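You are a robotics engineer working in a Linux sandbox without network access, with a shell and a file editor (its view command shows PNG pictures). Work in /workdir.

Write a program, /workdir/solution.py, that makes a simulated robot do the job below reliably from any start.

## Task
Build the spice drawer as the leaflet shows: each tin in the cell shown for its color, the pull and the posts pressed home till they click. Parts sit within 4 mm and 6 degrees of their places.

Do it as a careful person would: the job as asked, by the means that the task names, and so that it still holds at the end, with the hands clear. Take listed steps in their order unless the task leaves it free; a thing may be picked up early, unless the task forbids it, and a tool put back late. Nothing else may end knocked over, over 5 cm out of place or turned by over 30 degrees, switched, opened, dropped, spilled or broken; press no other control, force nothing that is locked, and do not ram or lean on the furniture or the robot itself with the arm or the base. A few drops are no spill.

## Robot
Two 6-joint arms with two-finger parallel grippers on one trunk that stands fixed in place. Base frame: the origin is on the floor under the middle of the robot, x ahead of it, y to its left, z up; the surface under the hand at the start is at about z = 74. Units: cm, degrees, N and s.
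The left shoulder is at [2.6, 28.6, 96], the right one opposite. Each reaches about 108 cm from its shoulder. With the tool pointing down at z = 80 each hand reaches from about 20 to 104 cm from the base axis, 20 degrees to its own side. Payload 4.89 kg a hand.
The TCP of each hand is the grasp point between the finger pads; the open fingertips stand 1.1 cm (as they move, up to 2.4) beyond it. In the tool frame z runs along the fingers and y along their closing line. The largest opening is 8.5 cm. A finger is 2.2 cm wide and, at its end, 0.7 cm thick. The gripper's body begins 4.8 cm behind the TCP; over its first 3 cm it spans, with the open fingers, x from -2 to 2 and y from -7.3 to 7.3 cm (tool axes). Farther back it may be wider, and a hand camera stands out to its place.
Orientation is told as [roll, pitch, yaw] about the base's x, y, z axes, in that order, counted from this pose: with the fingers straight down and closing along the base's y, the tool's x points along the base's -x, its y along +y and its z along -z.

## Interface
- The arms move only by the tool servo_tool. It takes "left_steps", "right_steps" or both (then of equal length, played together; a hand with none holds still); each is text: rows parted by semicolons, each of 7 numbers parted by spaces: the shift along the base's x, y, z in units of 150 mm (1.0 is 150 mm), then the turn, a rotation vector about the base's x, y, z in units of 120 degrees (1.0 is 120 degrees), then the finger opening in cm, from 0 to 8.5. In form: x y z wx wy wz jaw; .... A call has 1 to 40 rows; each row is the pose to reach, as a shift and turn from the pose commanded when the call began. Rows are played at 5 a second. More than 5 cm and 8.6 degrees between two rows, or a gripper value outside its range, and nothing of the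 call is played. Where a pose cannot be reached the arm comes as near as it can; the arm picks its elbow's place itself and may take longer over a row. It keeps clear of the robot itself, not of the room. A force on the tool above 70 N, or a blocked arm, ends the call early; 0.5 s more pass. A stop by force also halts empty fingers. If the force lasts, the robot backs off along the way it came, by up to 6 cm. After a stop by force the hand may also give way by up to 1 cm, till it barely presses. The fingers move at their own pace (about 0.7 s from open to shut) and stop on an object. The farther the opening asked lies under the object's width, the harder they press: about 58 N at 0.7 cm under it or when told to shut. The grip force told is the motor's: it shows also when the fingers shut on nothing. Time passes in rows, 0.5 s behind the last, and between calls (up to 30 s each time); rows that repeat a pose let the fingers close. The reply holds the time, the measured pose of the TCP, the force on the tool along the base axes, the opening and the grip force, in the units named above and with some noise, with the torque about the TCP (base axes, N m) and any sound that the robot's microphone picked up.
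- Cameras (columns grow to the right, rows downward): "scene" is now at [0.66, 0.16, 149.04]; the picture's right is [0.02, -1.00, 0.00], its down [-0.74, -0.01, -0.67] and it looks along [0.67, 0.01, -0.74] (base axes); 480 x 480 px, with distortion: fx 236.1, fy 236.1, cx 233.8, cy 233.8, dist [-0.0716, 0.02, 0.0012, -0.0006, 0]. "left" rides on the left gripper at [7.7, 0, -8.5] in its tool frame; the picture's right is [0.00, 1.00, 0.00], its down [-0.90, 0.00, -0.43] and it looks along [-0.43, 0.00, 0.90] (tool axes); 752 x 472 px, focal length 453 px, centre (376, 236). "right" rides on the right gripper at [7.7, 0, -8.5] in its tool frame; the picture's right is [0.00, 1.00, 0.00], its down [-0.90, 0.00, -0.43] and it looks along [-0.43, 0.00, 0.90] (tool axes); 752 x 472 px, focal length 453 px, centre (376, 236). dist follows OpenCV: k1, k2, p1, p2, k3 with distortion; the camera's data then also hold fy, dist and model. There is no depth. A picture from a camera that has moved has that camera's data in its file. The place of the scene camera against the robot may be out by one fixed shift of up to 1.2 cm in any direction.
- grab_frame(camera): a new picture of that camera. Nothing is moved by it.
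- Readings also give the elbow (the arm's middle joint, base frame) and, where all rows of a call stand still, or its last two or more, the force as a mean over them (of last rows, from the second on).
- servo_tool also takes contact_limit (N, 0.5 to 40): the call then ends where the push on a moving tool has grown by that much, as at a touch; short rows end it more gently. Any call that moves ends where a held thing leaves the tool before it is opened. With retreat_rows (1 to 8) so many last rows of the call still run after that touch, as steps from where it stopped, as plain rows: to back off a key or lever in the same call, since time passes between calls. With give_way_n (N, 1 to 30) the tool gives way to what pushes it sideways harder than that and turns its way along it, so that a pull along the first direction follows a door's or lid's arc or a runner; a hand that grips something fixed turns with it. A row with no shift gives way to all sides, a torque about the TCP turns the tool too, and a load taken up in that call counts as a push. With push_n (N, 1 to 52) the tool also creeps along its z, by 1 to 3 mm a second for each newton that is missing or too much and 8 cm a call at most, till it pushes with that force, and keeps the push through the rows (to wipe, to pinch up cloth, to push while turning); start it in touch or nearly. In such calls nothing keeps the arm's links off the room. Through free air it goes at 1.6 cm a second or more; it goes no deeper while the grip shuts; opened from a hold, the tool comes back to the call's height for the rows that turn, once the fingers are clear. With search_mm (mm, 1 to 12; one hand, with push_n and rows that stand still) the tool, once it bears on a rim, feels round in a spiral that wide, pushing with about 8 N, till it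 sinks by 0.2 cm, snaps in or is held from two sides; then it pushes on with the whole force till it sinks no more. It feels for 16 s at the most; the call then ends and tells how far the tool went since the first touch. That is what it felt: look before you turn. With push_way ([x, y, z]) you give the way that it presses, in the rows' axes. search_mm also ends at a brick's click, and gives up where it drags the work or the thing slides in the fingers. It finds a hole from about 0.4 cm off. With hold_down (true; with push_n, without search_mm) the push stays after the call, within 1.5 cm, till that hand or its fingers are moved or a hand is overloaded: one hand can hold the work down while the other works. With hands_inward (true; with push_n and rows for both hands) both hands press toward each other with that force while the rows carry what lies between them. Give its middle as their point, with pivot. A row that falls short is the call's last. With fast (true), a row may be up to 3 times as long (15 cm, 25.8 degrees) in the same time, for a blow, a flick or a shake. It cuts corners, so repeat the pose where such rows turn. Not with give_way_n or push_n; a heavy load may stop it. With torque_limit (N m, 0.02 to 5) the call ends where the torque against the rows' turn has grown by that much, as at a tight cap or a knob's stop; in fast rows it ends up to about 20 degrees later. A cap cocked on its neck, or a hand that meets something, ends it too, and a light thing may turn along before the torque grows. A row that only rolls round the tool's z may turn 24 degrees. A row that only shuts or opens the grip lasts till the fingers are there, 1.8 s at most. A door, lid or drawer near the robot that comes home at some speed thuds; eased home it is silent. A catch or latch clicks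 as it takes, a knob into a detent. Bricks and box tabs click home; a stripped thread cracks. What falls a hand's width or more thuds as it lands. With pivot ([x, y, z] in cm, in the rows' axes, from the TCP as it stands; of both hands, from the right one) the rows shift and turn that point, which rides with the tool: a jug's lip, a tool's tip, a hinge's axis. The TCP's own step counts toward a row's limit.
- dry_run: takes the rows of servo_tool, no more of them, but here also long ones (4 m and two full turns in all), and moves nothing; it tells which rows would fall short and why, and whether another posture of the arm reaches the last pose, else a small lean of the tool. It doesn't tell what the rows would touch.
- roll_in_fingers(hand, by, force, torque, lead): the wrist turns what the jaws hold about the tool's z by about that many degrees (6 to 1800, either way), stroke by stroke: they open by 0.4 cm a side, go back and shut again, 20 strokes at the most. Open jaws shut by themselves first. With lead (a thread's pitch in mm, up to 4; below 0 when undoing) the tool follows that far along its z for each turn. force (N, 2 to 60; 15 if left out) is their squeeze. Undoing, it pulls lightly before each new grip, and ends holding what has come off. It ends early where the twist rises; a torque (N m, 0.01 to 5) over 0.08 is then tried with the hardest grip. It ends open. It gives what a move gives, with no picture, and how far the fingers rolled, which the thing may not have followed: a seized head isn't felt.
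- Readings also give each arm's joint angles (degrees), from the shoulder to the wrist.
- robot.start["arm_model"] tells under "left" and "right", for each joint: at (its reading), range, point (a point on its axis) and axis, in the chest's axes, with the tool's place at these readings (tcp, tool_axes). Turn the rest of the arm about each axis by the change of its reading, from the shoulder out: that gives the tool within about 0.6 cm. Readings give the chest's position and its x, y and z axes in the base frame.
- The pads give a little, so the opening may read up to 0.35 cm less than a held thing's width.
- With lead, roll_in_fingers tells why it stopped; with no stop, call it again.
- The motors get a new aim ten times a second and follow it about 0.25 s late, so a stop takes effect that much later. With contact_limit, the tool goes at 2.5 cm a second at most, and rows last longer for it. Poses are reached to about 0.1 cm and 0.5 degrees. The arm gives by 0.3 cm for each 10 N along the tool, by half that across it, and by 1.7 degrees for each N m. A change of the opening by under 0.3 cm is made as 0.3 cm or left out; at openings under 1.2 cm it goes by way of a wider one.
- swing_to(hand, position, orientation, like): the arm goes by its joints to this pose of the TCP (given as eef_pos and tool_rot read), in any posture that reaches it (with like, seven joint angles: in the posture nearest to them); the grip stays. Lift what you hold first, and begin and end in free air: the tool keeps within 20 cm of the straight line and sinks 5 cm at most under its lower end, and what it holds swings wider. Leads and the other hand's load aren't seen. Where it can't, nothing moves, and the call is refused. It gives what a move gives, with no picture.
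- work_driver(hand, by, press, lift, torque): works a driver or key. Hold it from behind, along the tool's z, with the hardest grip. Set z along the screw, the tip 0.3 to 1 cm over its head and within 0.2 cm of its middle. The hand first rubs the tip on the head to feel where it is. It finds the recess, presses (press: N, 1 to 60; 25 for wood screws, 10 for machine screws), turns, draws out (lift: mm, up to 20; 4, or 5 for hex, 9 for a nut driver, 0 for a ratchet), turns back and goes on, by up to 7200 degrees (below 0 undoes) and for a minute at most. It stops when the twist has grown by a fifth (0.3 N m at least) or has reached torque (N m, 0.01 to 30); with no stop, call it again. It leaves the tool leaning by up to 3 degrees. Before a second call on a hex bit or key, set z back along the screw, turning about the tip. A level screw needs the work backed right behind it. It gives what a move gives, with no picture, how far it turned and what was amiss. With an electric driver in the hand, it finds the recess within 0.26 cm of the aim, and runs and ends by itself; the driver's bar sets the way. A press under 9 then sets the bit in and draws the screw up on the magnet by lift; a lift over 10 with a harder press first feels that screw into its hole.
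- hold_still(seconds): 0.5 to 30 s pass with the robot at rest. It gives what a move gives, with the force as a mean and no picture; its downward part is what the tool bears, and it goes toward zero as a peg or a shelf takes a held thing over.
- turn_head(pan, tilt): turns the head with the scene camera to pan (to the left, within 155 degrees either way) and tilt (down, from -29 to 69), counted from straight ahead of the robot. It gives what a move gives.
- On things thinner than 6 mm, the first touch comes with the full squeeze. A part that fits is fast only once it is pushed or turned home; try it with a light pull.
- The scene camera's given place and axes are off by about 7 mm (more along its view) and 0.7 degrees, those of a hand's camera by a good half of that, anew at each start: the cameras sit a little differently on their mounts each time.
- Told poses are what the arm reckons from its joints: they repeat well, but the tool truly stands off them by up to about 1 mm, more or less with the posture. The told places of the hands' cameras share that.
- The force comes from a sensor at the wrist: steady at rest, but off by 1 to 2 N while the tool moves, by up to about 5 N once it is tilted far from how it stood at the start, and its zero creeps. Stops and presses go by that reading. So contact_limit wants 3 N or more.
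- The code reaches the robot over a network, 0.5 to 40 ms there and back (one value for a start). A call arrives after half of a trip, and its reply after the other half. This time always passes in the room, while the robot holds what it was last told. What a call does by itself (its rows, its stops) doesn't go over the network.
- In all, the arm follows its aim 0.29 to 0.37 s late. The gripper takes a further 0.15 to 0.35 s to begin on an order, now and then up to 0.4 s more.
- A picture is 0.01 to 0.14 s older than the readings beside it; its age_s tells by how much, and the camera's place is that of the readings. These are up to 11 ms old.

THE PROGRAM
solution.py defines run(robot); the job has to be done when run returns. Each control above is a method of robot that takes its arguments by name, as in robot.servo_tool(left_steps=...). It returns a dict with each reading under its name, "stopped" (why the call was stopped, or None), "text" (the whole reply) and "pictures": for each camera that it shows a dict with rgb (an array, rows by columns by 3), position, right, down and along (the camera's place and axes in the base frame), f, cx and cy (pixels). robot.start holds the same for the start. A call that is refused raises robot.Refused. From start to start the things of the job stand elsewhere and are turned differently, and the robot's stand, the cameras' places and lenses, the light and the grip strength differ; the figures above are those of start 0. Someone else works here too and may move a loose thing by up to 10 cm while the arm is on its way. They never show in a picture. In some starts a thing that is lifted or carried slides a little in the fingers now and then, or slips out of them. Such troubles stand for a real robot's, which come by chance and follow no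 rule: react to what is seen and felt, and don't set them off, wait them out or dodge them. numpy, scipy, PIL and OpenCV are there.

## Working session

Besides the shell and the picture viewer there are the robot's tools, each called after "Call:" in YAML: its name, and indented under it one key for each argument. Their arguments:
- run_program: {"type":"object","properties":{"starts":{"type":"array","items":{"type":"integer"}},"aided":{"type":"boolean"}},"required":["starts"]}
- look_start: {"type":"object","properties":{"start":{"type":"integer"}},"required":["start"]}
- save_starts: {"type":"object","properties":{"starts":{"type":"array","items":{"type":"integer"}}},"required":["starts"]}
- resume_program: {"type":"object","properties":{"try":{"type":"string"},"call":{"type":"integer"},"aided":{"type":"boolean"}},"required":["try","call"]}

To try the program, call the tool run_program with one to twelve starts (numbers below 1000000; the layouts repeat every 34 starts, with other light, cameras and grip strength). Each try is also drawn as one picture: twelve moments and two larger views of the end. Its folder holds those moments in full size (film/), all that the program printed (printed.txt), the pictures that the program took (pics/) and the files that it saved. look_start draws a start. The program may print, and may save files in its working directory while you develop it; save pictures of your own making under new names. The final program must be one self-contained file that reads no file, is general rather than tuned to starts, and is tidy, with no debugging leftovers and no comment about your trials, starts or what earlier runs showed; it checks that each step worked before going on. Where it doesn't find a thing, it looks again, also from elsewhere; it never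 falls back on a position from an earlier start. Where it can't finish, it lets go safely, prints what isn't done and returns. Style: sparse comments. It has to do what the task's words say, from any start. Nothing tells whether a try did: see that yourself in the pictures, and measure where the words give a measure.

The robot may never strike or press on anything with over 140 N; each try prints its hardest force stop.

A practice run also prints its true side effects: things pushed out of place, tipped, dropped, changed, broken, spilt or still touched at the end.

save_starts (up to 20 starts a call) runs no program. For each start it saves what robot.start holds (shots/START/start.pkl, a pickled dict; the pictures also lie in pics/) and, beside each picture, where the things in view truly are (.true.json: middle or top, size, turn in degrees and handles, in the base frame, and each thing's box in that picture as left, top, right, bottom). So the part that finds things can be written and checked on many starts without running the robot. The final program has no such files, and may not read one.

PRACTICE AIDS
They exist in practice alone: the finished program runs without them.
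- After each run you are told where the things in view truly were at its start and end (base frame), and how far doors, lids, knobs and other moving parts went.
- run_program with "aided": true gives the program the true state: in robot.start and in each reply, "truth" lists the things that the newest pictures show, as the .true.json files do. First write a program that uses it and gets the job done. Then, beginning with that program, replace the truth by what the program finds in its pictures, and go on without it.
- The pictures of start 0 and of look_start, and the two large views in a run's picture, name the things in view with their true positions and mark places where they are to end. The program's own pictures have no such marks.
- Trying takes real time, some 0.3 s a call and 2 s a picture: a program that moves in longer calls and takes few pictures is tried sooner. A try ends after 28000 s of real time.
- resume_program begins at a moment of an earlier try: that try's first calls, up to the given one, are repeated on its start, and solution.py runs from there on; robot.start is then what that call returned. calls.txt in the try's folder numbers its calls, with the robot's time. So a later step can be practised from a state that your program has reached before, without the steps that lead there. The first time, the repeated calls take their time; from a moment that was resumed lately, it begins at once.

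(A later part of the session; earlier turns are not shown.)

```bash
cd /workdir; cat src/35_hunt.py src/40_arm.py src/50_plan.py
```

```text
# ---------------------------------------------------------------- finding a fallen part

@lru_cache(maxsize=None)
def core_and_shell(shape):
    """Points well inside a shape and points just outside it."""
    points = np.random.default_rng(0).uniform(shape.low - 1, shape.high + 1, (20000, 3))
    away = Solids([(np.eye(4), shape.solids)]).distance(points)
    return points[away < -0.1][:50], points[(away > 0.6) & (away < 1)][:70]


class Cloud:
    """A grid over an area: how much its points look like a colour, and how far they are from the known things."""

    def __init__(self, colour, views, area, half, around, cell=0.4):
        self.cell, self.corner = cell, np.array([-half[0], -half[1], -cell])
        xs, ys, zs = (np.arange(a, b, cell) for a, b in zip(self.corner, (*half, 14)))
        maps = [np.dstack([likeness(v, colour, v.image) ** (0.4 if colour == "gold" else 1), v.mask()]) for v in views]
        self.mean, self.least, self.gap = np.zeros((3, len(xs), len(ys), len(zs)), np.float32)
        for k, z in enumerate(zs):
            grid = apply(area, np.stack(np.broadcast_arrays(xs[:, None], ys, z), -1))
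            like, valid = np.moveaxis([v.at(v.project(grid), m) for v, m in zip(views, maps)], -1, 0)
            valid = valid > 0.99
            self.mean[..., k] = (like * valid).sum(0) / (valid.sum(0) + 0.5)
            self.least[..., k] = np.where(valid, like, 1).min(0) * valid.any(0)
            likely = cv2.dilate(self.mean[..., k], np.ones((3, 3), np.uint8)) > 0.15
            self.gap[..., k] = z
            self.gap[..., k][likely] = np.minimum(z, Solids(around).distance(grid[likely]))
        self.mean[self.gap < -0.15] = -1

    def at(self, grid, places, turns, points):
        index = np.rint((places[:, None] + points @ turns.transpose(0, 2, 1) - self.corner) / self.cell).astype(int)
        return grid[tuple(np.clip(index, 0, np.subtract(grid.shape, 1)).T)]

    def score(self, shape, places, turns):
        """How well the shape fills the colour at these poses of its middle, and rests on something."""
        core, shell = (points - shape.middle for points in core_and_shell(shape))
        afloat = np.maximum(self.at(self.gap, places, turns, core).min(0) - 0.6, 0)
        return (self.at(self.mean, places, turns, core).mean(0) - self.at(self.least, places, turns, shell).mean(0)
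                - 0.1 * afloat - 0.02 * places[:, 2])

    def climb(self, shape, level, count):
        """Poses that score well, from many random ones; with level, only those that lie square on a face."""
        random, weights = np.random.default_rng(0), np.maximum(self.mean, 0).ravel().astype(float) ** 3 + 1e-9
        spots = random.choice(len(weights), 20000, p=weights / weights.sum())
        places = self.corner + self.cell * np.transpose(np.unravel_index(spots, self.mean.shape))
        euler = random.uniform(0, 360, (len(places), 3))
        euler[:, 1:] -= level * (euler[:, 1:] % 90)
        turns = Rotation.from_euler("ZYX", euler, degrees=True).as_matrix()
        keep = np.argsort(-self.score(shape, places, turns))[:250]
        places, turns, size = places[keep], turns[keep], (shape.high - shape.low) / 2
        for spread in np.geomspace(1, 0.06, 25):
            shift, tilt = random.normal(0, spread, (2, 24, len(keep), 3)) * (random.uniform(0, 1, (2, 24, len(keep), 3)) < 0.6)
            shift[0] = tilt[0] = 0
            tilt = tilt[..., :1] * turns[:, 2] * 2 / size.max() if level else tilt * 2 / shape.lever
            places = (places + np.einsum("nij,knj->kni", turns, shift * (0.5 + size / 3))).reshape(-1, 3)
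            turns = np.tile(turns, (24, 1, 1)) @ Rotation.from_rotvec(tilt.reshape(-1, 3)).as_matrix()
            scores = self.score(shape, places, turns).reshape(24, -1)
            best = scores.argmax(0) * len(keep) + np.arange(len(keep))
            places, turns = places[best], turns[best]
        return distinct(shape, [np.r_[np.c_[turns[k], places[k] - turns[k] @ shape.middle], [[0, 0, 0, 1]]]
                                for k in np.argsort(-scores.max(0))], count)


def distinct(shape, poses, count):
    """The first of the poses that don't fill nearly the same space as an earlier one."""
    kept, bounds = [], [block(*zip(shape.low, shape.high))]
    for T in poses:
        points = apply(T, core_and_shell(shape)[0])
        if len(kept) < count and all(Solids([(P, bounds)]).distance(points).max() > 0.35 for P in kept):
            kept.append(T)
    return kept


def attitudes(shape, T):
    """A pose and those that fill about the same space the other ways up and round."""
    rolls = (0, 45, 90, 135) if shape is RAIL else (0, 180)
    return [T @ pose(shape.middle, yaw, 0, roll) @ pose(-shape.middle)
            for yaw in (0, 180)[:1 + (shape.period == 360)] for roll in rolls]


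def colour_fill(shape, T, views, around):
    points, found = apply(T, core_and_shell(shape)[0]), [np.zeros(3)]
    for view in views:
        seen = points[view.shows(points, around)]
        if len(seen):
            found.append(likeness(view, shape.colour, view.at(view.project(seen)[:, None])[:, 0]))
    return np.concatenate(found).mean()


def find_fallen(shape, views, area, half, around, likely=()):
    """The best pose of a shape in any attitude, and how well it fits the pictures and rests on something."""
    reach = np.r_[0.8, 0.8, 0.8, np.minimum(np.degrees(0.9 / shape.lever), 20) * (1, 1, bool(shape.period))]
    support, random = Solids(around + [(area, [block((-99, 99), (-99, 99), (-9, 0))])]), np.random.default_rng(0)

    def refined(T, scale=1.0):
        points = apply(T, core_and_shell(shape)[0])
        close = [(P, solids) for P, solids in around if gap(P, T)[0] < 32]
        near = sorted(views, key=lambda v: gap(v.eye, T)[0] - 25 * v.shows(points, close).mean())[:3]
        fit = Fit(shape, T, near, scale * reach, close)
        apart = support.distance(apply(fit.pose, shape.edges[:, 0])).min()
        return (fit.match.sum() / (fit.seen + 15) * min(1, 5 * colour_fill(shape, fit.pose, near, close))
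                / (1 + (apart / 1.2) ** 2)), fit.pose

    cloud, found = Cloud(shape.colour, views, area, half, around), []
    guesses = [area @ T for level in (True, False) for T in cloud.climb(shape, level, 16 if shape is POST else 6)]
    guesses = [T for guess in [*likely, *guesses] for T in attitudes(shape, guess)]
    for count in (6, 4, 3, 2, 1):
        found = sorted(found + [refined(T) for T in guesses], key=lambda f: -f[0])
        best = [T for P in distinct(shape, [T for _, T in found], count) for T in attitudes(shape, P)]
        guesses = best + [T @ twist(random.normal(0, 1, 6) * reach * (1 + shape.lever[2] / 6, 1, 1, 1, 1, 1)) for T in best]
    return max(found[0], refined(found[0][1], 0.3), key=lambda f: f[0])


def squared(shape, T):
    """A found pose set square where it nearly is so, and on the table or in its rest where it is nearly there."""
    middle, axis = apply(T, shape.middle), T[:3, 2]
    if not shape.period:
        T = pose((0, 0, 0), np.degrees(np.arctan2(axis[1], axis[0])), np.degrees(np.arccos(np.clip(axis[2], -1, 1))))
    k = np.abs(T[2, :3]).argmax()
    turn = np.cross(T[:3, k] * np.sign(T[2, k]), (0, 0, 1))
    flat = np.linalg.norm(turn @ T[:3, :3] * shape.lever) < 0.45
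    if flat:
        T = twist(np.r_[0, 0, 0, np.degrees(turn)]) @ T
    if shape is RAIL and T[2, 2] < -0.5:
        T = T @ pose(roll=180)
    height = (shape.high - shape.low)[k] / 2
    levels = TABLE_Z + np.array([height, shape.top - height if T[2, 2] > 0.9 else height])
    if flat and np.abs(levels - middle[2]).min() < 0.4:
        middle[2] = levels[np.abs(levels - middle[2]).argmin()]
    return shifted(T, middle - apply(T, shape.middle))
# ---------------------------------------------------------------- arms

UPPER_ARM, FOREARM, SHOULDER_OUT, WRIST_OUT, WRIST_LINK, HAND_LENGTH = 42.5, 39.2, 13.8, 13.4, 10.0, 24.2
WIDE = 8.5


def fingertip(jaw):
    """How far the fingertips stand beyond the TCP at this opening."""
    return 2.4 - 5.7 * (1 - np.sqrt(1 - ((jaw / 2 - 0.6) / 5.7) ** 2))


@lru_cache(maxsize=None)
def hand_spheres(jaw):
    """Spheres (x, y, z, radius) that fill the gripper, in the tool frame."""
    tip, half = fingertip(jaw), jaw / 2
    out = []
    for s in (1, -1):
        out += [(x, s * (half + 0.35), tip - z, 0.35) for x in (-0.75, -0.25, 0.25, 0.75)
                for z in (0.35, 0.9, 1.5, 2.2, 3.0)]
        out += [(0, s * (half + 0.8), tip - z, 0.7) for z in (1.3, 2.0, 2.7)]
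        out += [(x, s * (half + y), tip - z, 0.8) for x in (-0.6, 0.6)
                for y, z in ((1.0, 4.0), (2.1, 4.2), (3.1, 4.7))]
        knuckle, root = np.array([half + 3.0, tip - 4.8]), np.array([5.4, -7.5])
        for k in (0.25, 0.5, 0.75, 1.0):
            y, z = knuckle + k * (root - knuckle)
            out += [(0, s * y, z, 1.4), (0, s * (y - 2.4), z, 2.0)]
    out += [(0, 0, -z, 4.2) for z in (9.5, 12, 15, 18, 21, 24, 27)]
    out += [(8.2, 0, -9.3, 2.2), (5.5, 0, -10.5, 1.4), (-4.4, 0, -8.0, 1.8), (-4.4, 0, -10.0, 1.8)]
    return np.array(out)


def hand_at(T, jaw):
    hand = hand_spheres(jaw)
    return np.c_[apply(T, hand[:, :3]), hand[:, 3]]


def apart(a, b):
    """The room between two sets of spheres."""
    return (cdist(a[:, :3], b[:, :3]) - a[:, 3:] - b[:, 3]).min(initial=np.inf)


class Arm:
    def __init__(self, robot, name):
        self.robot, self.name = robot, name
        self.side = 1 if name == "left" else -1
        self.base = np.add(robot.start["chest position"], robot.start["arm_model"][name]["point"][0])
        self.ranges = np.array(robot.start["arm_model"][name]["range"])[[0, 1, 3, 4, 5, 6]]
        self.camera = Camera(robot.start, name)
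        self.jaw, self.clicks = WIDE, 0
        self.read(robot.start)

    def read(self, reply):
        roll, pitch, yaw = reply[self.name + "_tool_rot"]
        self.now = tool(reply[self.name + "_eef_pos"], yaw, pitch, roll)
        self.force = np.array(reply[self.name + "_contact_force"])
        self.torque = np.array(reply[self.name + "_wrist_torque"])
        self.width = reply[self.name + "_gripper_width"]
        self.stopped, self.text = reply["stopped"], reply["text"]
        self.clicks += any(line.startswith("heard") and ("snap" in line or "click" in line) for line in self.text.splitlines())

    def posture(self, T):
        """The arm at a tool pose: cm of stretch to spare, the tool's unwrapped yaw and the links as spheres."""
        along = T[:3, 2]
        wrist = T[:3, 3] - HAND_LENGTH * along - self.base
        radius = np.hypot(wrist[0], wrist[1])
        if radius < WRIST_OUT + 6:
            return None
        heading = np.arctan2(wrist[1], wrist[0]) + self.side * np.arcsin(WRIST_OUT / radius)
        ahead = np.array([np.cos(heading), np.sin(heading), 0])
        left = np.array([-ahead[1], ahead[0], 0])
        link = np.array([-along[2] * left[1], along[2] * left[0], along[0] * left[1] - along[1] * left[0]])
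        if np.linalg.norm(link) < 0.3:
            return None
        link /= np.linalg.norm(link)
        end = wrist - WRIST_LINK * link
        stretch = np.hypot(end @ ahead, end[2])
        spare = UPPER_ARM + FOREARM - stretch
        if spare < 0.2 or stretch < 14:
            return None
        elbow = np.arccos((stretch ** 2 - UPPER_ARM ** 2 - FOREARM ** 2) / (2 * UPPER_ARM * FOREARM))
        lift = np.arctan2(end @ ahead, end[2]) - np.arctan2(FOREARM * np.sin(elbow), UPPER_ARM + FOREARM * np.cos(elbow))
        spin = np.arctan2(-T[:3, 1] @ link, -T[:3, 0] @ link)
        joints = np.degrees([-self.side * heading, lift, elbow, lift + elbow + np.arctan2(link[2], link @ ahead),
                             np.arccos(self.side * along @ left), spin])
        if np.any(joints < self.ranges[:, 0] + 1) or np.any(joints > self.ranges[:, 1] - 3):
            return None
        yaw = angles(T @ DOWN)[0]
        yaw += 360 * round((np.degrees(heading + spin) - yaw) / 360)
        out = self.side * left
        bend = UPPER_ARM * (np.sin(lift) * ahead + np.array([0, 0, np.cos(lift)]))
        fore = end + (WRIST_OUT - 0.7) * out
        links = [(wrist, end - 2 * link, 4.3, 3), (end, fore + 1.7 * out, 4.3, 4), (fore, bend - 0.7 * out, 4.5, 8),
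                 (bend + out, bend - (SHOULDER_OUT + 1) * out, 6, 3), (bend - SHOULDER_OUT * out, -SHOULDER_OUT * out, 6, 6)]
        spheres = [(*(self.base + a + (b - a) * k / n), r) for a, b, r, n in links for k in range(n + 1)]
        return spare, yaw, np.array(spheres)

    def spheres(self, T, jaw):
        posture = self.posture(T)
        return np.r_[hand_at(T, jaw), posture[2]] if posture else hand_at(T, jaw)

    def line(self, A, B, step=4.0, turn=7.0):
        """Poses from A to B that turn the way the wrist can."""
        ends = []
        for T in (A, B):
            euler, posture = angles(T @ DOWN), self.posture(T)
            euler[0] = posture[1] if posture else np.nan
            ends.append(np.r_[T[:3, 3], euler])
        a, b = ends
        if np.isnan(a[3] + b[3]):
            a[3] = angles(A @ DOWN)[0]
            b[3] = a[3] + wrap(angles(B @ DOWN)[0] - a[3])
        d = b - a
        n = max(1, int(np.ceil(max(np.linalg.norm(d[:3]) / step, np.linalg.norm(d[3:]) / turn) - 1e-6)))
        return [tool((a + d * k / n)[:3], *(a + d * k / n)[3:]) for k in range(1, n + 1)]

    def rows(self, poses, jaw):
        out = []
        for T in poses:
            turn = Rotation.from_matrix(T[:3, :3] @ self.now[:3, :3].T).as_rotvec(degrees=True)
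            out.append(" ".join("%.6f" % v for v in (*(T[:3, 3] - self.now[:3, 3]) / 15, *turn / 120, jaw)))
        return {self.name + "_steps": "; ".join(out)}

    def play(self, poses, jaw=None, **options):
        """Plays the poses as rows; tells whether the last one was reached without a stop."""
        self.jaw = self.jaw if jaw is None else jaw
        while poses:
            far = [gap(self.now, T)[1] > 165 for T in poses[:40]] + [True]
            n = max(1, far.index(True))
            self.read(self.robot.servo_tool(**self.rows(poses[:n], self.jaw), **options))
            trace(self, poses[n - 1], options)  #dev
            distance, angle = gap(self.now, poses[n - 1])
            if self.stopped or distance > 0.6 or angle > 2.5:
                return False
            poses = poses[n:]
        return True

    def move(self, T, jaw=None, step=4.0, rest=0, **options):
        return self.play(self.line(self.now, T, step) + [T] * rest, jaw, **options)

    def grip(self, jaw):
        self.play([self.now] * 4, jaw)

    def look(self):
        view = View(self.robot.grab_frame(camera=self.name)["pictures"][self.name], self.camera, max(0.0, self.width))
        note_view(view)  #dev
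        return view

    def nudge(self, *shifts):
        """Goes through these shifts from the pose last commanded; gives the force and torque at rest."""
        self.play([shifted(self.now, by) for by in shifts + shifts[-1:] * 2])
        return np.r_[self.force, self.torque]

    def settle(self, goal):
        """Moves to the goal as nearly as the arm's steps of 0.1 cm and 0.5 degrees allow."""
        unit = np.repeat([0.1, 0.5], 3)
        for _ in range(3):
            wanted = np.r_[goal[:3, 3] - self.now[:3, 3], untwist(goal @ inv(self.now))[3:]]
            if np.all(np.abs(wanted) < 0.62 * unit):
                return
            turned = twist(np.rint(wanted / unit) * unit) @ shifted(self.now, -self.now[:3, 3])
            self.move(shifted(turned, self.now[:3, 3]), step=1, rest=1)

    def lower(self, z, limit, step=0.3):
        """Goes straight down to this height or to a touch; tells whether it got there."""
        end = raised(self.now, z - self.now[2, 3])
        return self.play(self.line(self.now, end, step), contact_limit=limit)

    def press(self, most, free, travel=0.5):
        """Pushes down in steps until a click, this force or the end of the travel, and comes up out of the push.

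        Gives the height at which the tool then stands.
        """
        clicks, floor = self.clicks, self.now[2, 3] - travel
        for _ in range(9):
            push = self.force[2] - free[2]
            if self.clicks > clicks or push > most - 2 or self.now[2, 3] < floor:
                break
            self.nudge(np.array([0, 0, -np.clip((most - push) / 25, 0.1, 0.45)]))
            note("  press", round(self.now[2, 3] - floor - travel, 2), self.force - free, self.clicks - clicks)  #dev
        for _ in range(6):
            push = self.force[2] - free[2]
            if push < 4:
                break
            self.nudge(np.array([0, 0, max(0.1, push / 30)]))
        return self.now[2, 3]
# ---------------------------------------------------------------- planning

CARRY_Z = 88.0
LOOK_TILTS = [(pitch, roll) for pitch in (20, 10, 0, -12, -25, -40) for roll in (0, -12, 12, -25, 25, -38, 38)]


class Planner:
    """Judges poses of one arm, with the points of what it holds (tool frame), and finds ways between them."""

    def __init__(self, arm, other, walls, things, load=np.zeros((0, 3))):
        self.arm, self.walls, self.things = arm, Solids(walls), Solids(things)
        self.load = np.c_[load, np.zeros(len(load))]
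        self.other = np.zeros((0, 4)) if other is None else other.spheres(other.now, round(max(other.width, 0), 1))

    def room(self, T, jaw):
        """The room left to walls and the other arm, and that to loose things."""
        posture = self.arm.posture(T)
        if posture is None:
            return -np.inf, -np.inf
        spare, _, links = posture
        hand = np.r_[hand_spheres(jaw), self.load]
        body = np.r_[np.c_[apply(T, hand[:, :3]), hand[:, 3]], links]
        points, radii = body[:, :3], body[:, 3]
        fixed = min(spare - 1.0, (self.walls.distance(points) - radii).min(), apart(body, self.other) - 4)
        slack = np.where(radii > 1.5, 0.6, 0)
        return fixed, (self.things.distance(points) - radii - slack).min()

    def free(self, T, jaw, margin=0.0):
        fixed, loose = self.room(T, jaw)
        return fixed >= 0 and loose >= margin

    def through(self, start, stops, jaw, least):
        path, at = [], start
        for stop in stops:
            if max(gap(at, stop)) > 0.05:
                path += self.arm.line(at, stop, 4.6, 8.0)
            at = stop
        for before, T in zip([start] + path, path):
            for k in (0.5, 1):
                if np.any(np.less(self.room(blend(before, T, k), jaw), least)):
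                    return None
        return path or [at]

    def lowest(self, T, jaw):
        hand = np.r_[hand_spheres(jaw), self.load]
        return np.min(apply(T, hand[:, :3])[:, 2] - hand[:, 3])

    def route(self, start, goal, jaw, tries=200):
        """Poses from the start to the goal, over the top of all loose things where the arm reaches, or None."""
        ends = np.array([self.room(start, jaw), self.room(goal, jaw)])
        if ends[1, 0] < -0.3:
            return None
        if not np.isfinite(ends[0, 0]):
            return self.arm.line(start, goal)
        least = np.minimum(ends.min(0) - 0.15, (0, 2))
        lifts = [max(0, CARRY_Z - self.lowest(T, jaw)) for T in (start, goal)]
        near = gap(start, goal)[0] < 8 and gap(start, goal)[1] < 25
        plans = [[]] * int(near) + [[raised(start, lifts[0] * k + more), raised(goal, lifts[1] * k + more)]
                               for k, more in ((1, 0), (1, 4), (0.5, 0), (1, 9))]
        random = np.random.default_rng(0)
        yaws = sorted(self.arm.posture(T)[1] for T in (start, goal))
        for k in range(tries):
            heading, reach = np.radians(random.uniform(-15, 70)) * -self.arm.side, random.uniform(45, 78)
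            place = self.arm.base + reach * np.array([np.cos(heading), np.sin(heading), 0])
            if k % 3 < 2:
                place = (place + start[:3, 3] + goal[:3, 3]) / 3
            middle = tool((*place[:2], 90), random.uniform(yaws[0] - 15, yaws[1] + 15))
            middle = raised(middle, CARRY_Z - self.lowest(middle, jaw) + random.uniform(0, 3 + k / 15))
            up, down = (raised(T, lift * random.uniform(0, 1) ** 0.5) for T, lift in zip((start, goal), lifts))
            plans.append([up, middle, down])
        for stops in plans:
            path = all(self.arm.posture(T) for T in stops) and self.through(start, stops + [goal], jaw, least)
            if path:
                return path
        return None

    def viewpoints(self, target, distance, yaw, sight=None, spread=(0, -25, 25, -55, 55, -90, 90, -130, 130)):
        """Free tool poses that aim the camera at the target, the best first; sight is the way to look along."""
        sight = (0, 0, -1) if sight is None else sight
        choices = []
        for turn, (pitch, roll) in itertools.product(spread, LOOK_TILTS):
            T = tool((0, 0, 0), yaw + turn, pitch, roll)
            eye = T @ MOUNT
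            off = np.degrees(np.arccos(np.clip(eye[:3, 2] @ sight, -1, 1)))
            cost = off + 0.3 * abs(turn) + 0.5 * abs(pitch) + 0.3 * abs(roll)
            choices.append((cost, shifted(T, target - distance * eye[:3, 2] - eye[:3, 3])))
        return (T for _, T in sorted(choices, key=lambda c: c[0]) if self.free(T, WIDE, 2.5))


class Handling:
    """How a kind of part is taken and put in.

    width: between the pads. depth: of the fingertips under its top. entry: how far above its seat it first meets
    the drawer. lift: how deep it stands in its rest. offsets: of the grip along it, with their costs.
    gaps: beside each finger. drops: how far above its seat it may be let go.
    """

    def __init__(self, width, depth, entry, lift, offsets, leans, turns, gaps=(0.8, 0.5), drops=(0,), click=False):
        self.width, self.depth, self.entry, self.lift, self.offsets = width, depth, entry, lift, offsets
        self.leans, self.turns, self.gaps, self.drops, self.click = leans, turns, gaps, drops, click


@lru_cache(maxsize=None)
def top_grips(shape):
    """Tool poses in an upright part's frame with their costs and the width between the pads, the cheapest first."""
    how = HANDLING[shape]
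    grips = [(cost + abs(lean) * (0.12 if lean > 0 else 0.16),
              pose(yaw=yaw) @ tool((offset, 0, 1.0 - how.depth), 0, lean) @ pose((0, 0, 1.0 - fingertip(how.width))), how.width)
             for offset, cost in how.offsets for lean in how.leans for yaw in range(0, 360, shape.period and 180 or 15)]
    return sorted(grips, key=lambda g: g[0])


@lru_cache(maxsize=None)
def any_grips(shape):
    """The like for a part that may lie any way up."""
    size, grips = shape.high - shape.low, []
    if shape.period:
        pinches = [(pose(shape.middle), *size), (pose(shape.middle, roll=90), *size[[0, 2, 1]])]
    else:
        pinches = [(pose(shape.middle, pitch=90), 3.6 if shape is POST else size[2], *size[:2])]
    if shape is PULL:
        pinches.append((pose(shape.middle, roll=-26), size[0], np.hypot(*size[1:]), 1.6))
    for (frame, length, width, height), lean in itertools.product(pinches, range(-45, 46, 15)):
        half, end = height / 2, length / 2 - (0.6 if lean else 0.1) - length / 20 * bool(shape.period)
        depths = (half + 0.5, half - 0.08, half - 0.25) if half < 2 else (2.5 - half if shape.period else 1.4,)
        for offset, side, yaw, (k, depth) in itertools.product(np.linspace(-end, end, 9), (0, 180), (0, 180), enumerate(depths)):
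            tips = frame @ pose(roll=side) @ tool((offset, 0, -depth), yaw, lean)
            grips.append((3 + 0.2 * abs(offset) + 0.04 * abs(lean) + 0.5 * k, tips @ pose((1.1 * np.sign(lean), 0, -fingertip(width))), width))
    return sorted((g for g in grips if g[2] < 7), key=lambda g: g[0])


def hooks(jaw):
    """Tool poses with the sides of the fingers against an edge along x, to draw it towards -y."""
    for lean in (30, 20, 40, 48, 55, -20, -30):
        way = np.sign(lean)
        yield tool((0, 0, 0), -90 * way, lean) @ pose((1.1 * way, 0, 0.9 - fingertip(jaw)))


def presses():
    """Tool poses in a part's frame with a shut fingertip on the middle of its top."""
    for lean, yaw in itertools.product((0, 12, 24), range(0, 360, 30)):
        yield tool((0, 0, 0), yaw, lean) @ pose((0.9 * bool(lean), 0.3, -fingertip(0)))


ANY_TURN = tuple(range(0, 360, 15))
HANDLING = {
    LONG: Handling(0.6, 2.5, 5.4, 1.8, ((0, 0), (2.5, 0.7), (5, 1.5), (8.3, 3), (10, 4), (11.7, 6)),
                   (0, 8, 15, 22, 30, 38, 46, 54), (0, 180), drops=(0, 1, 2)),
    SHORT: Handling(0.6, 2.4, 5.4, 1.8, ((-5.5, 0), (0, 1.5), (5.8, 2.5)), (0, 10, -10, 20, -20, 30, 40), (0, 180)),
    FRONT: Handling(1.8, 3.4, 5.1, 2.0, ((0, 0), (-5, 3), (5, 3)), (0, 10, -10, 20, -20, 30), (0,)),
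    PULL: Handling(3.8, 1.25, 1.7, 0.3, ((0, 0), (2, 2)), (0, 10, -10, 20, -20, 30, 40), (0,), gaps=(1.0, 0.6), click=True),
    POST: Handling(1.4, 3.3, 1.4, 1.2, ((0, 0),), (0, 8, -8, 16, -16, 24, -24, 32, -32), ANY_TURN, gaps=(0.7, 0.45), click=True),
    RAIL: Handling(1.4, 1.3, 1.2, 0.4, ((-4.4, 0), (0, 2), (4.4, 4)), (0, 10, -10, 20, -20, 30), (0, 180), gaps=(0.6, 0.4)),
    **{tin: Handling(5.6, 1.9, 5.4, 0.3, ((0, 0),), (0, 10, -10, 20, -20, 30, -30, 40), ANY_TURN, gaps=(1.1, 0.6), drops=(0, 0.6))
       for tin in TINS.values()}}
```

```bash
cd /workdir; cat src/60_bench.py
```

```text
# ---------------------------------------------------------------- what stands where

STOCK = {FRONT: 1, **{tin: 1 for tin in TINS.values()}, SHORT: 3, LONG: 2, POST: 4, RAIL: 2, PULL: 1}
NO_LOAD = np.zeros((0, 3))


class Thing:
    """home is its place in its rest or on the table, seat its pose in the box's frame once it is fitted.

    misses counts how often it was not found where it was thought to be.
    """

    def __init__(self, shape, T):
        self.shape, self.pose, self.home, self.seat, self.misses = shape, T, T, None, 0

    @property
    def at_home(self):
        return self.pose is self.home

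    @property
    def upright(self):
        return self.pose[2, 2] > 0.9999

    def correct(self, T):
        self.home, self.pose = T if self.at_home else self.home, T

    @property
    def rest(self):
        return self.home, RESTS.get(self.shape, [])


def turned_like(T, old):
    """Of a pose and its half turn, the one nearer to an earlier pose."""
    return T if T[:3, 0] @ old[:3, 0] > 0 else T @ pose(yaw=180)


class Bench:
    """Knows the table and the things on it, and gets the arms about."""

    def __init__(self, robot):
        self.arms = [Arm(robot, "right"), Arm(robot, "left")]
        self.table = find_table(robot.start["pictures"]["scene"])
        self.things, self.views, self.table_doubt = [], [], 4.0
        self.box = self.leaflet = self.plan = self.busy = None

    def other(self, arm):
        return self.arms[arm is self.arms[0]]

    def stock(self, shape):
        return [t for t in self.things if t.shape is shape and t.seat is None]

    def seated(self, shape):
        return [t for t in self.things if t.shape is shape and t.seat is not None]

    def placed(self, *skip):
        return [(t.pose, t.shape.solids) for t in self.things if t not in skip]

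    def around(self, *skip):
        return self.placed(*skip) + [t.rest for t in self.things]

    def stand(self):
        """The leaflet with its stand, or the whole strip that it may be in."""
        leaflet, half = (self.table @ pose((6, 0, 0)), 40) if self.leaflet is None else (self.leaflet, 22)
        return leaflet @ pose(pitch=30), [block((-0.7, 5), (-half, half), (0, 30.5))]

    def planner(self, arm, skip=(), load=NO_LOAD, alone=False):
        room = TABLE.solids + [block((-150, 60), (self.table_doubt - 61.9, -90), (-74, 150)), block((36, 70), (-90, 150), (-74, 150))]
        walls = [(self.table, room), self.stand(), (np.eye(4), [block((-10, 21), (-57, 57), (0, 81))])]
        things = self.placed(*skip) + [t.rest for t in self.things if not (t in skip and t.at_home and len(load))]
        if self.plan is None:
            things.append((self.table, [block((-35, 35), (-60, 60), (0, 13))]))
        return Planner(arm, None if alone else self.other(arm), walls, things, load)

    def set_box(self, T):
        self.box.pose = T
        for thing in self.things:
            if thing.seat is not None:
                thing.pose = T @ thing.seat

    # ---- getting about

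    def go(self, arm, goals, planner, jaw=WIDE, holding=False):
        """Takes the arm to the first of the goals that it finds a way to."""
        for goal in itertools.islice(goals, 4):
            path = planner.route(arm.now, goal, jaw if holding else max(jaw, arm.width))
            if path:
                if arm.play(path + [goal], None if holding else jaw):
                    return True
                if arm.stopped and not holding:
                    self.table_doubt += 1.0
                    raise Trouble("the %s arm met something" % arm.name)
                return False
        return False

    def park(self, arm):
        planner = self.planner(arm)
        goals = (tool((x, arm.side * y, 106), arm.side * yaw)
                 for x, y in ((40, 42), (44, 34), (44, 24)) for yaw in (0, -30, 30, -60, 60))
        return self.go(arm, (T for T in goals if planner.free(T, WIDE, 2)), planner)

    def use(self, arm):
        """Sends the other arm out of the way."""
        if self.busy is not arm:
            self.park(self.other(arm))
        self.busy = arm

    def nearest_arms(self, point):
        return sorted(self.arms, key=lambda a: np.linalg.norm(point[:2] - a.base[:2]) - 8 * (a is self.busy))

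    def view_of(self, arm, target, distance, yaw=None, **options):
        self.use(arm)
        planner = self.planner(arm)
        yaw = angles(self.table)[0] if yaw is None else yaw
        return arm.look() if self.go(arm, planner.viewpoints(target, distance, yaw, **options), planner) else None

    # ---- looking

    def survey(self, shift=0.0):
        spots = [apply(self.table, (x + shift / 2, y + shift, 2)) for x, y in
                 ((-14, -42), (10, -42), (10, -14), (-14, -14), (-14, 14), (10, 14), (10, 42), (-14, 42))]
        for spot in spots:
            for arm in self.arms if spot[1] < 0 else self.arms[::-1]:
                view = self.view_of(arm, spot, 42)
                if view:
                    view.tone = table_tone(view, self.table)
                    self.views.append(view)
                    break
        for arm in self.arms:
            arm.camera.tone = np.median([v.tone for v in self.views if v.camera is arm.camera] or [v.tone for v in self.views], axis=0)

    def find_all(self, shape, count, others):
        for shift in (7, -7, None):
            poses = find(shape, count, self.views, self.table, (34, 59), others)
            if len(poses) == count:
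                return poses
            if shift:
                self.survey(shift)
        raise Trouble("the %s was not found" % shape.name)

    def calibrate(self, arm, around):
        """Corrects the arm's camera on the box; gives the close views."""
        centre, close = self.box.pose[:3, 3], []
        heading = np.degrees(np.arctan2(*(centre - arm.base)[1::-1]))
        for turn, distance in ((110, 30), (40, 26), (-40, 34), (-110, 30))[::arm.side]:
            close.append(self.view_of(arm, centre, distance, heading + turn, spread=(0, -15, 15, -30, 30, -50, 50)))
        close = [v for v in close if v]
        for views in (close + [v for v in self.views if v.camera is arm.camera], close):
            box, used = calibrate(arm.camera, self.box.pose, views, around)
            if len([v for v in close if v in used]) >= min(3, max(len(close), 1)):
                self.box.pose = box
                note("calibrated", arm.name, arm.camera.error, len(used), box[:3, 3], angles(box))  #dev
                return close
            arm.camera.error = np.zeros(7)
            found = find(BOX, 1, close[-2:], self.box.pose, (14, 14), [])
            self.box.pose = found[0] if found else self.box.pose
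        return []

    def turn_right_way(self, thing, views):
        """Settles which way round a part stands, with more looks from its sides where that isn't plain."""
        for side in (30, 210, 120, 300, 70, 250, None):
            around = self.around(thing)
            T, margin = which_way(thing.shape, thing.pose, views, around)
            thing.correct(T)
            note("which way", thing.shape.name, angles(thing.pose)[0], margin)  #dev
            if margin > 9 or side is None:
                return
            arm, yaw = self.nearest_arms(thing.pose[:3, 3])[0], np.degrees(np.arctan2(thing.pose[1, 3], thing.pose[0, 3])) + side - 60
            view = self.view_of(arm, thing.pose[:3, 3] - (0, 0, 2), 27, yaw, sight=apply(pose(yaw=yaw), (0.64, 0, -0.77)))
            if view:
                views = views + [view]
                thing.correct(Fit(thing.shape, thing.pose, [view], (0.7, 0.7, 0, 0, 0, 2), around).pose)

    def read_leaflet(self):
        ahead = self.table[:3, :3] @ (0.82, 0, -0.57)
        views = [v for v in self.views if abs(apply(inv(self.table), v.hand[:3, 3])[1]) < 25]
        for y, distance in ((-4, 36), (-12, 32), (4, 32), (-18, 38), (12, 38)):
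            target = apply(self.table, (16, y, 7)) if self.leaflet is None else apply(self.leaflet, on_sheet(10.5 + y / 4, 6))
            view = self.view_of(self.nearest_arms(target)[0], target, distance, sight=ahead)
            if view:
                views.append(view)
                self.leaflet = find_leaflet(views, self.table, self.placed())
                plan = self.leaflet is not None and read_plan(view, self.leaflet)
                if plan:
                    return plan
        raise Trouble("the leaflet could not be read")

    def look_round(self):
        self.survey()
        self.box = Thing(BOX, self.find_all(BOX, 1, [])[0])
        front = find(FRONT, 1, self.views, self.table, (34, 59), [])
        close = []
        for arm in sorted(self.arms, key=lambda a: a is not self.busy):
            around = [(T, FRONT.solids) for T in front]
            close += self.calibrate(arm, around) or self.calibrate(arm, around)
        self.things = [self.box]
        for shape, count in STOCK.items():
            if shape is POST:
                rack = Thing(POST_RACK, self.find_all(POST_RACK, 1, self.things)[0])
                self.things += [rack] + [Thing(POST, rack.pose @ pose((x, 0, 4.8))) for x in (-6.3, -2.1, 2.1, 6.3)]
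            else:
                self.things += [Thing(shape, T) for T in self.find_all(shape, count, self.things)]
        fit = Fit(TABLE, self.table, self.views, (4.5, 4.5, 0, 0, 0, 2.5), self.placed())
        note("table q %.2f n %d" % (fit.quality, fit.seen), fit.pose[:2, 3], angles(fit.pose)[0].round(1), untwist(inv(self.table) @ fit.pose), fit.doubt)  #dev
        if fit.quality > 0.3:
            self.table, self.table_doubt = fit.pose, self.table_doubt - 4
        for t in self.things: note(t.shape.name, t.pose[:3, 3], angles(t.pose)[0].round(1))  #dev
        self.plan = self.read_leaflet()
        note(self.plan, "leaflet", untwist(inv(self.table) @ self.leaflet))  #dev
        self.turn_right_way(self.box, close)
        for shape in (FRONT, PULL):
            self.turn_right_way(self.stock(shape)[0], self.views + close)
        pickle.dump((self.table, self.leaflet, [(t.shape.name, t.pose) for t in self.things]), open("bench.pkl", "wb"))  #dev

    def look_again(self, shape):
        """Finds the box and the loose parts of this shape anew."""
        self.views = []
        self.survey()
        inside = [t for t in self.things if t.seat is not None]
        fit = Fit(BOX, self.box.pose, self.views, (0.5, 0.5, 0, 0, 0, 1), self.placed(self.box))
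        note("box again q %.2f" % fit.quality, untwist(inv(self.box.pose) @ fit.pose))  #dev
        if fit.quality < 0.4:
            others = [t for t in self.things if t not in inside + [self.box]]
            self.set_box(turned_like(self.find_all(BOX, 1, others)[0], self.box.pose))
        standing = [t for t in self.stock(shape) if t.at_home and t.misses < 2]
        others = [t for t in self.things if t.shape is not shape or t in inside]
        if shape is POST:
            rack = self.stock(POST_RACK)[0]
            others.remove(rack)
            T = turned_like(self.find_all(POST_RACK, 1, others)[0], rack.pose)
            self.move_stock(POST, T @ inv(rack.pose))
            rack.correct(T)
        elif standing:
            poses = find(shape, len(self.stock(shape)), self.views, self.table, (34, 59), others)
            costs = [[gap(part.pose, T)[0] for T in poses] for part in standing]
            pairs = [(standing[i], poses[j]) for i, j in zip(*linear_sum_assignment(costs))]
            standing = [part for part, _ in pairs]
            for part, T in pairs:
                note("again", shape.name, untwist(inv(part.pose) @ turned_like(T, part.pose)))  #dev
                part.correct(turned_like(T, part.pose))
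        for part in self.stock(shape):
            if part not in standing:
                self.hunt(part)

    def views_round(self, point, heading):
        """Close views of a point from three sides."""
        views = []
        for yaw in np.degrees(np.arctan2(point[1], point[0])) + heading + np.array([0, 120, 240]):
            sight = apply(pose(yaw=yaw), (0.5, 0, -0.87))
            for arm in self.nearest_arms(point):
                view = self.view_of(arm, point, 33, sight=sight)
                if view:
                    views.append(view)
                    break
        return views

    def hunt(self, part):
        """Finds a part that may lie anywhere in any attitude, beginning where it was last known."""
        shape, around = part.shape, self.around(part) + [self.stand()]
        table = raised(self.table, TABLE_Z - self.table[2, 3])
        likely, views, best = [part.pose, part.home], [], (0, None)
        for attempt in range(5):
            place = np.r_[apply(likely[0], shape.middle)[:2], TABLE_Z]
            views = self.views_round(place + (0, 0, 2), 40 * attempt) + views[:3]
            area = shifted(table, place - table[:3, 3])
            quality, T = find_fallen(shape, views + self.views, area, [20 + shape.high[0] / 2] * 2, around, likely)
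            off = np.linalg.norm(apply(T, shape.middle)[:2] - place[:2])
            note("hunt", shape.name, [v.number for v in views[:3]], "q %.2f off %.1f" % (quality, off), apply(T, shape.middle), T[2, :3])  #dev
            best = max(best, (quality * (off < 12), T), key=lambda found: found[0])
            if best[0] > 0.52 - 0.05 * attempt:
                return self.set_found(part, squared(shape, best[1]), views)
            if quality < 0.4 and attempt % 2:
                self.survey(7 * (attempt - 2))
                T = find_fallen(shape, self.views, table, (35, 60), around)[1]
            likely = [T] + likely
        raise Trouble("the %s was not found" % shape.name)

    def set_found(self, part, T, views):
        note("found", part.shape.name, apply(T, part.shape.middle), angles(T))  #dev
        part.pose = T
        if part.upright and abs(T[2, 3] - TABLE_Z - part.shape.top) < 0.01:
            part.home = T
        if part.upright and part.shape.period == 360:
            self.turn_right_way(part, views)

    def move_stock(self, shape, change):
        for thing in self.things:
            if thing.shape is shape:
                at_home, thing.home = thing.at_home, change @ thing.home
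                thing.pose = thing.home if at_home else thing.pose

    def sight(self, part, view):
        """Corrects an upright part's pose by a close view, or tells that it isn't there."""
        fit = Fit(part.shape, part.pose, [view], (0.45, 0.45, 0, 0, 0, 1.5 * bool(part.shape.period)), self.around(part))
        note("sight", part.shape.name, view.number, "q %.2f n %d" % (fit.quality, fit.seen), untwist(inv(part.pose) @ fit.pose)[[0, 1, 5]])  #dev
        if fit.seen >= 15:
            if fit.quality < 0.27:
                part.misses += 1
                raise Trouble("the %s is not where it was" % part.shape.name)
            part.correct(fit.pose)
```

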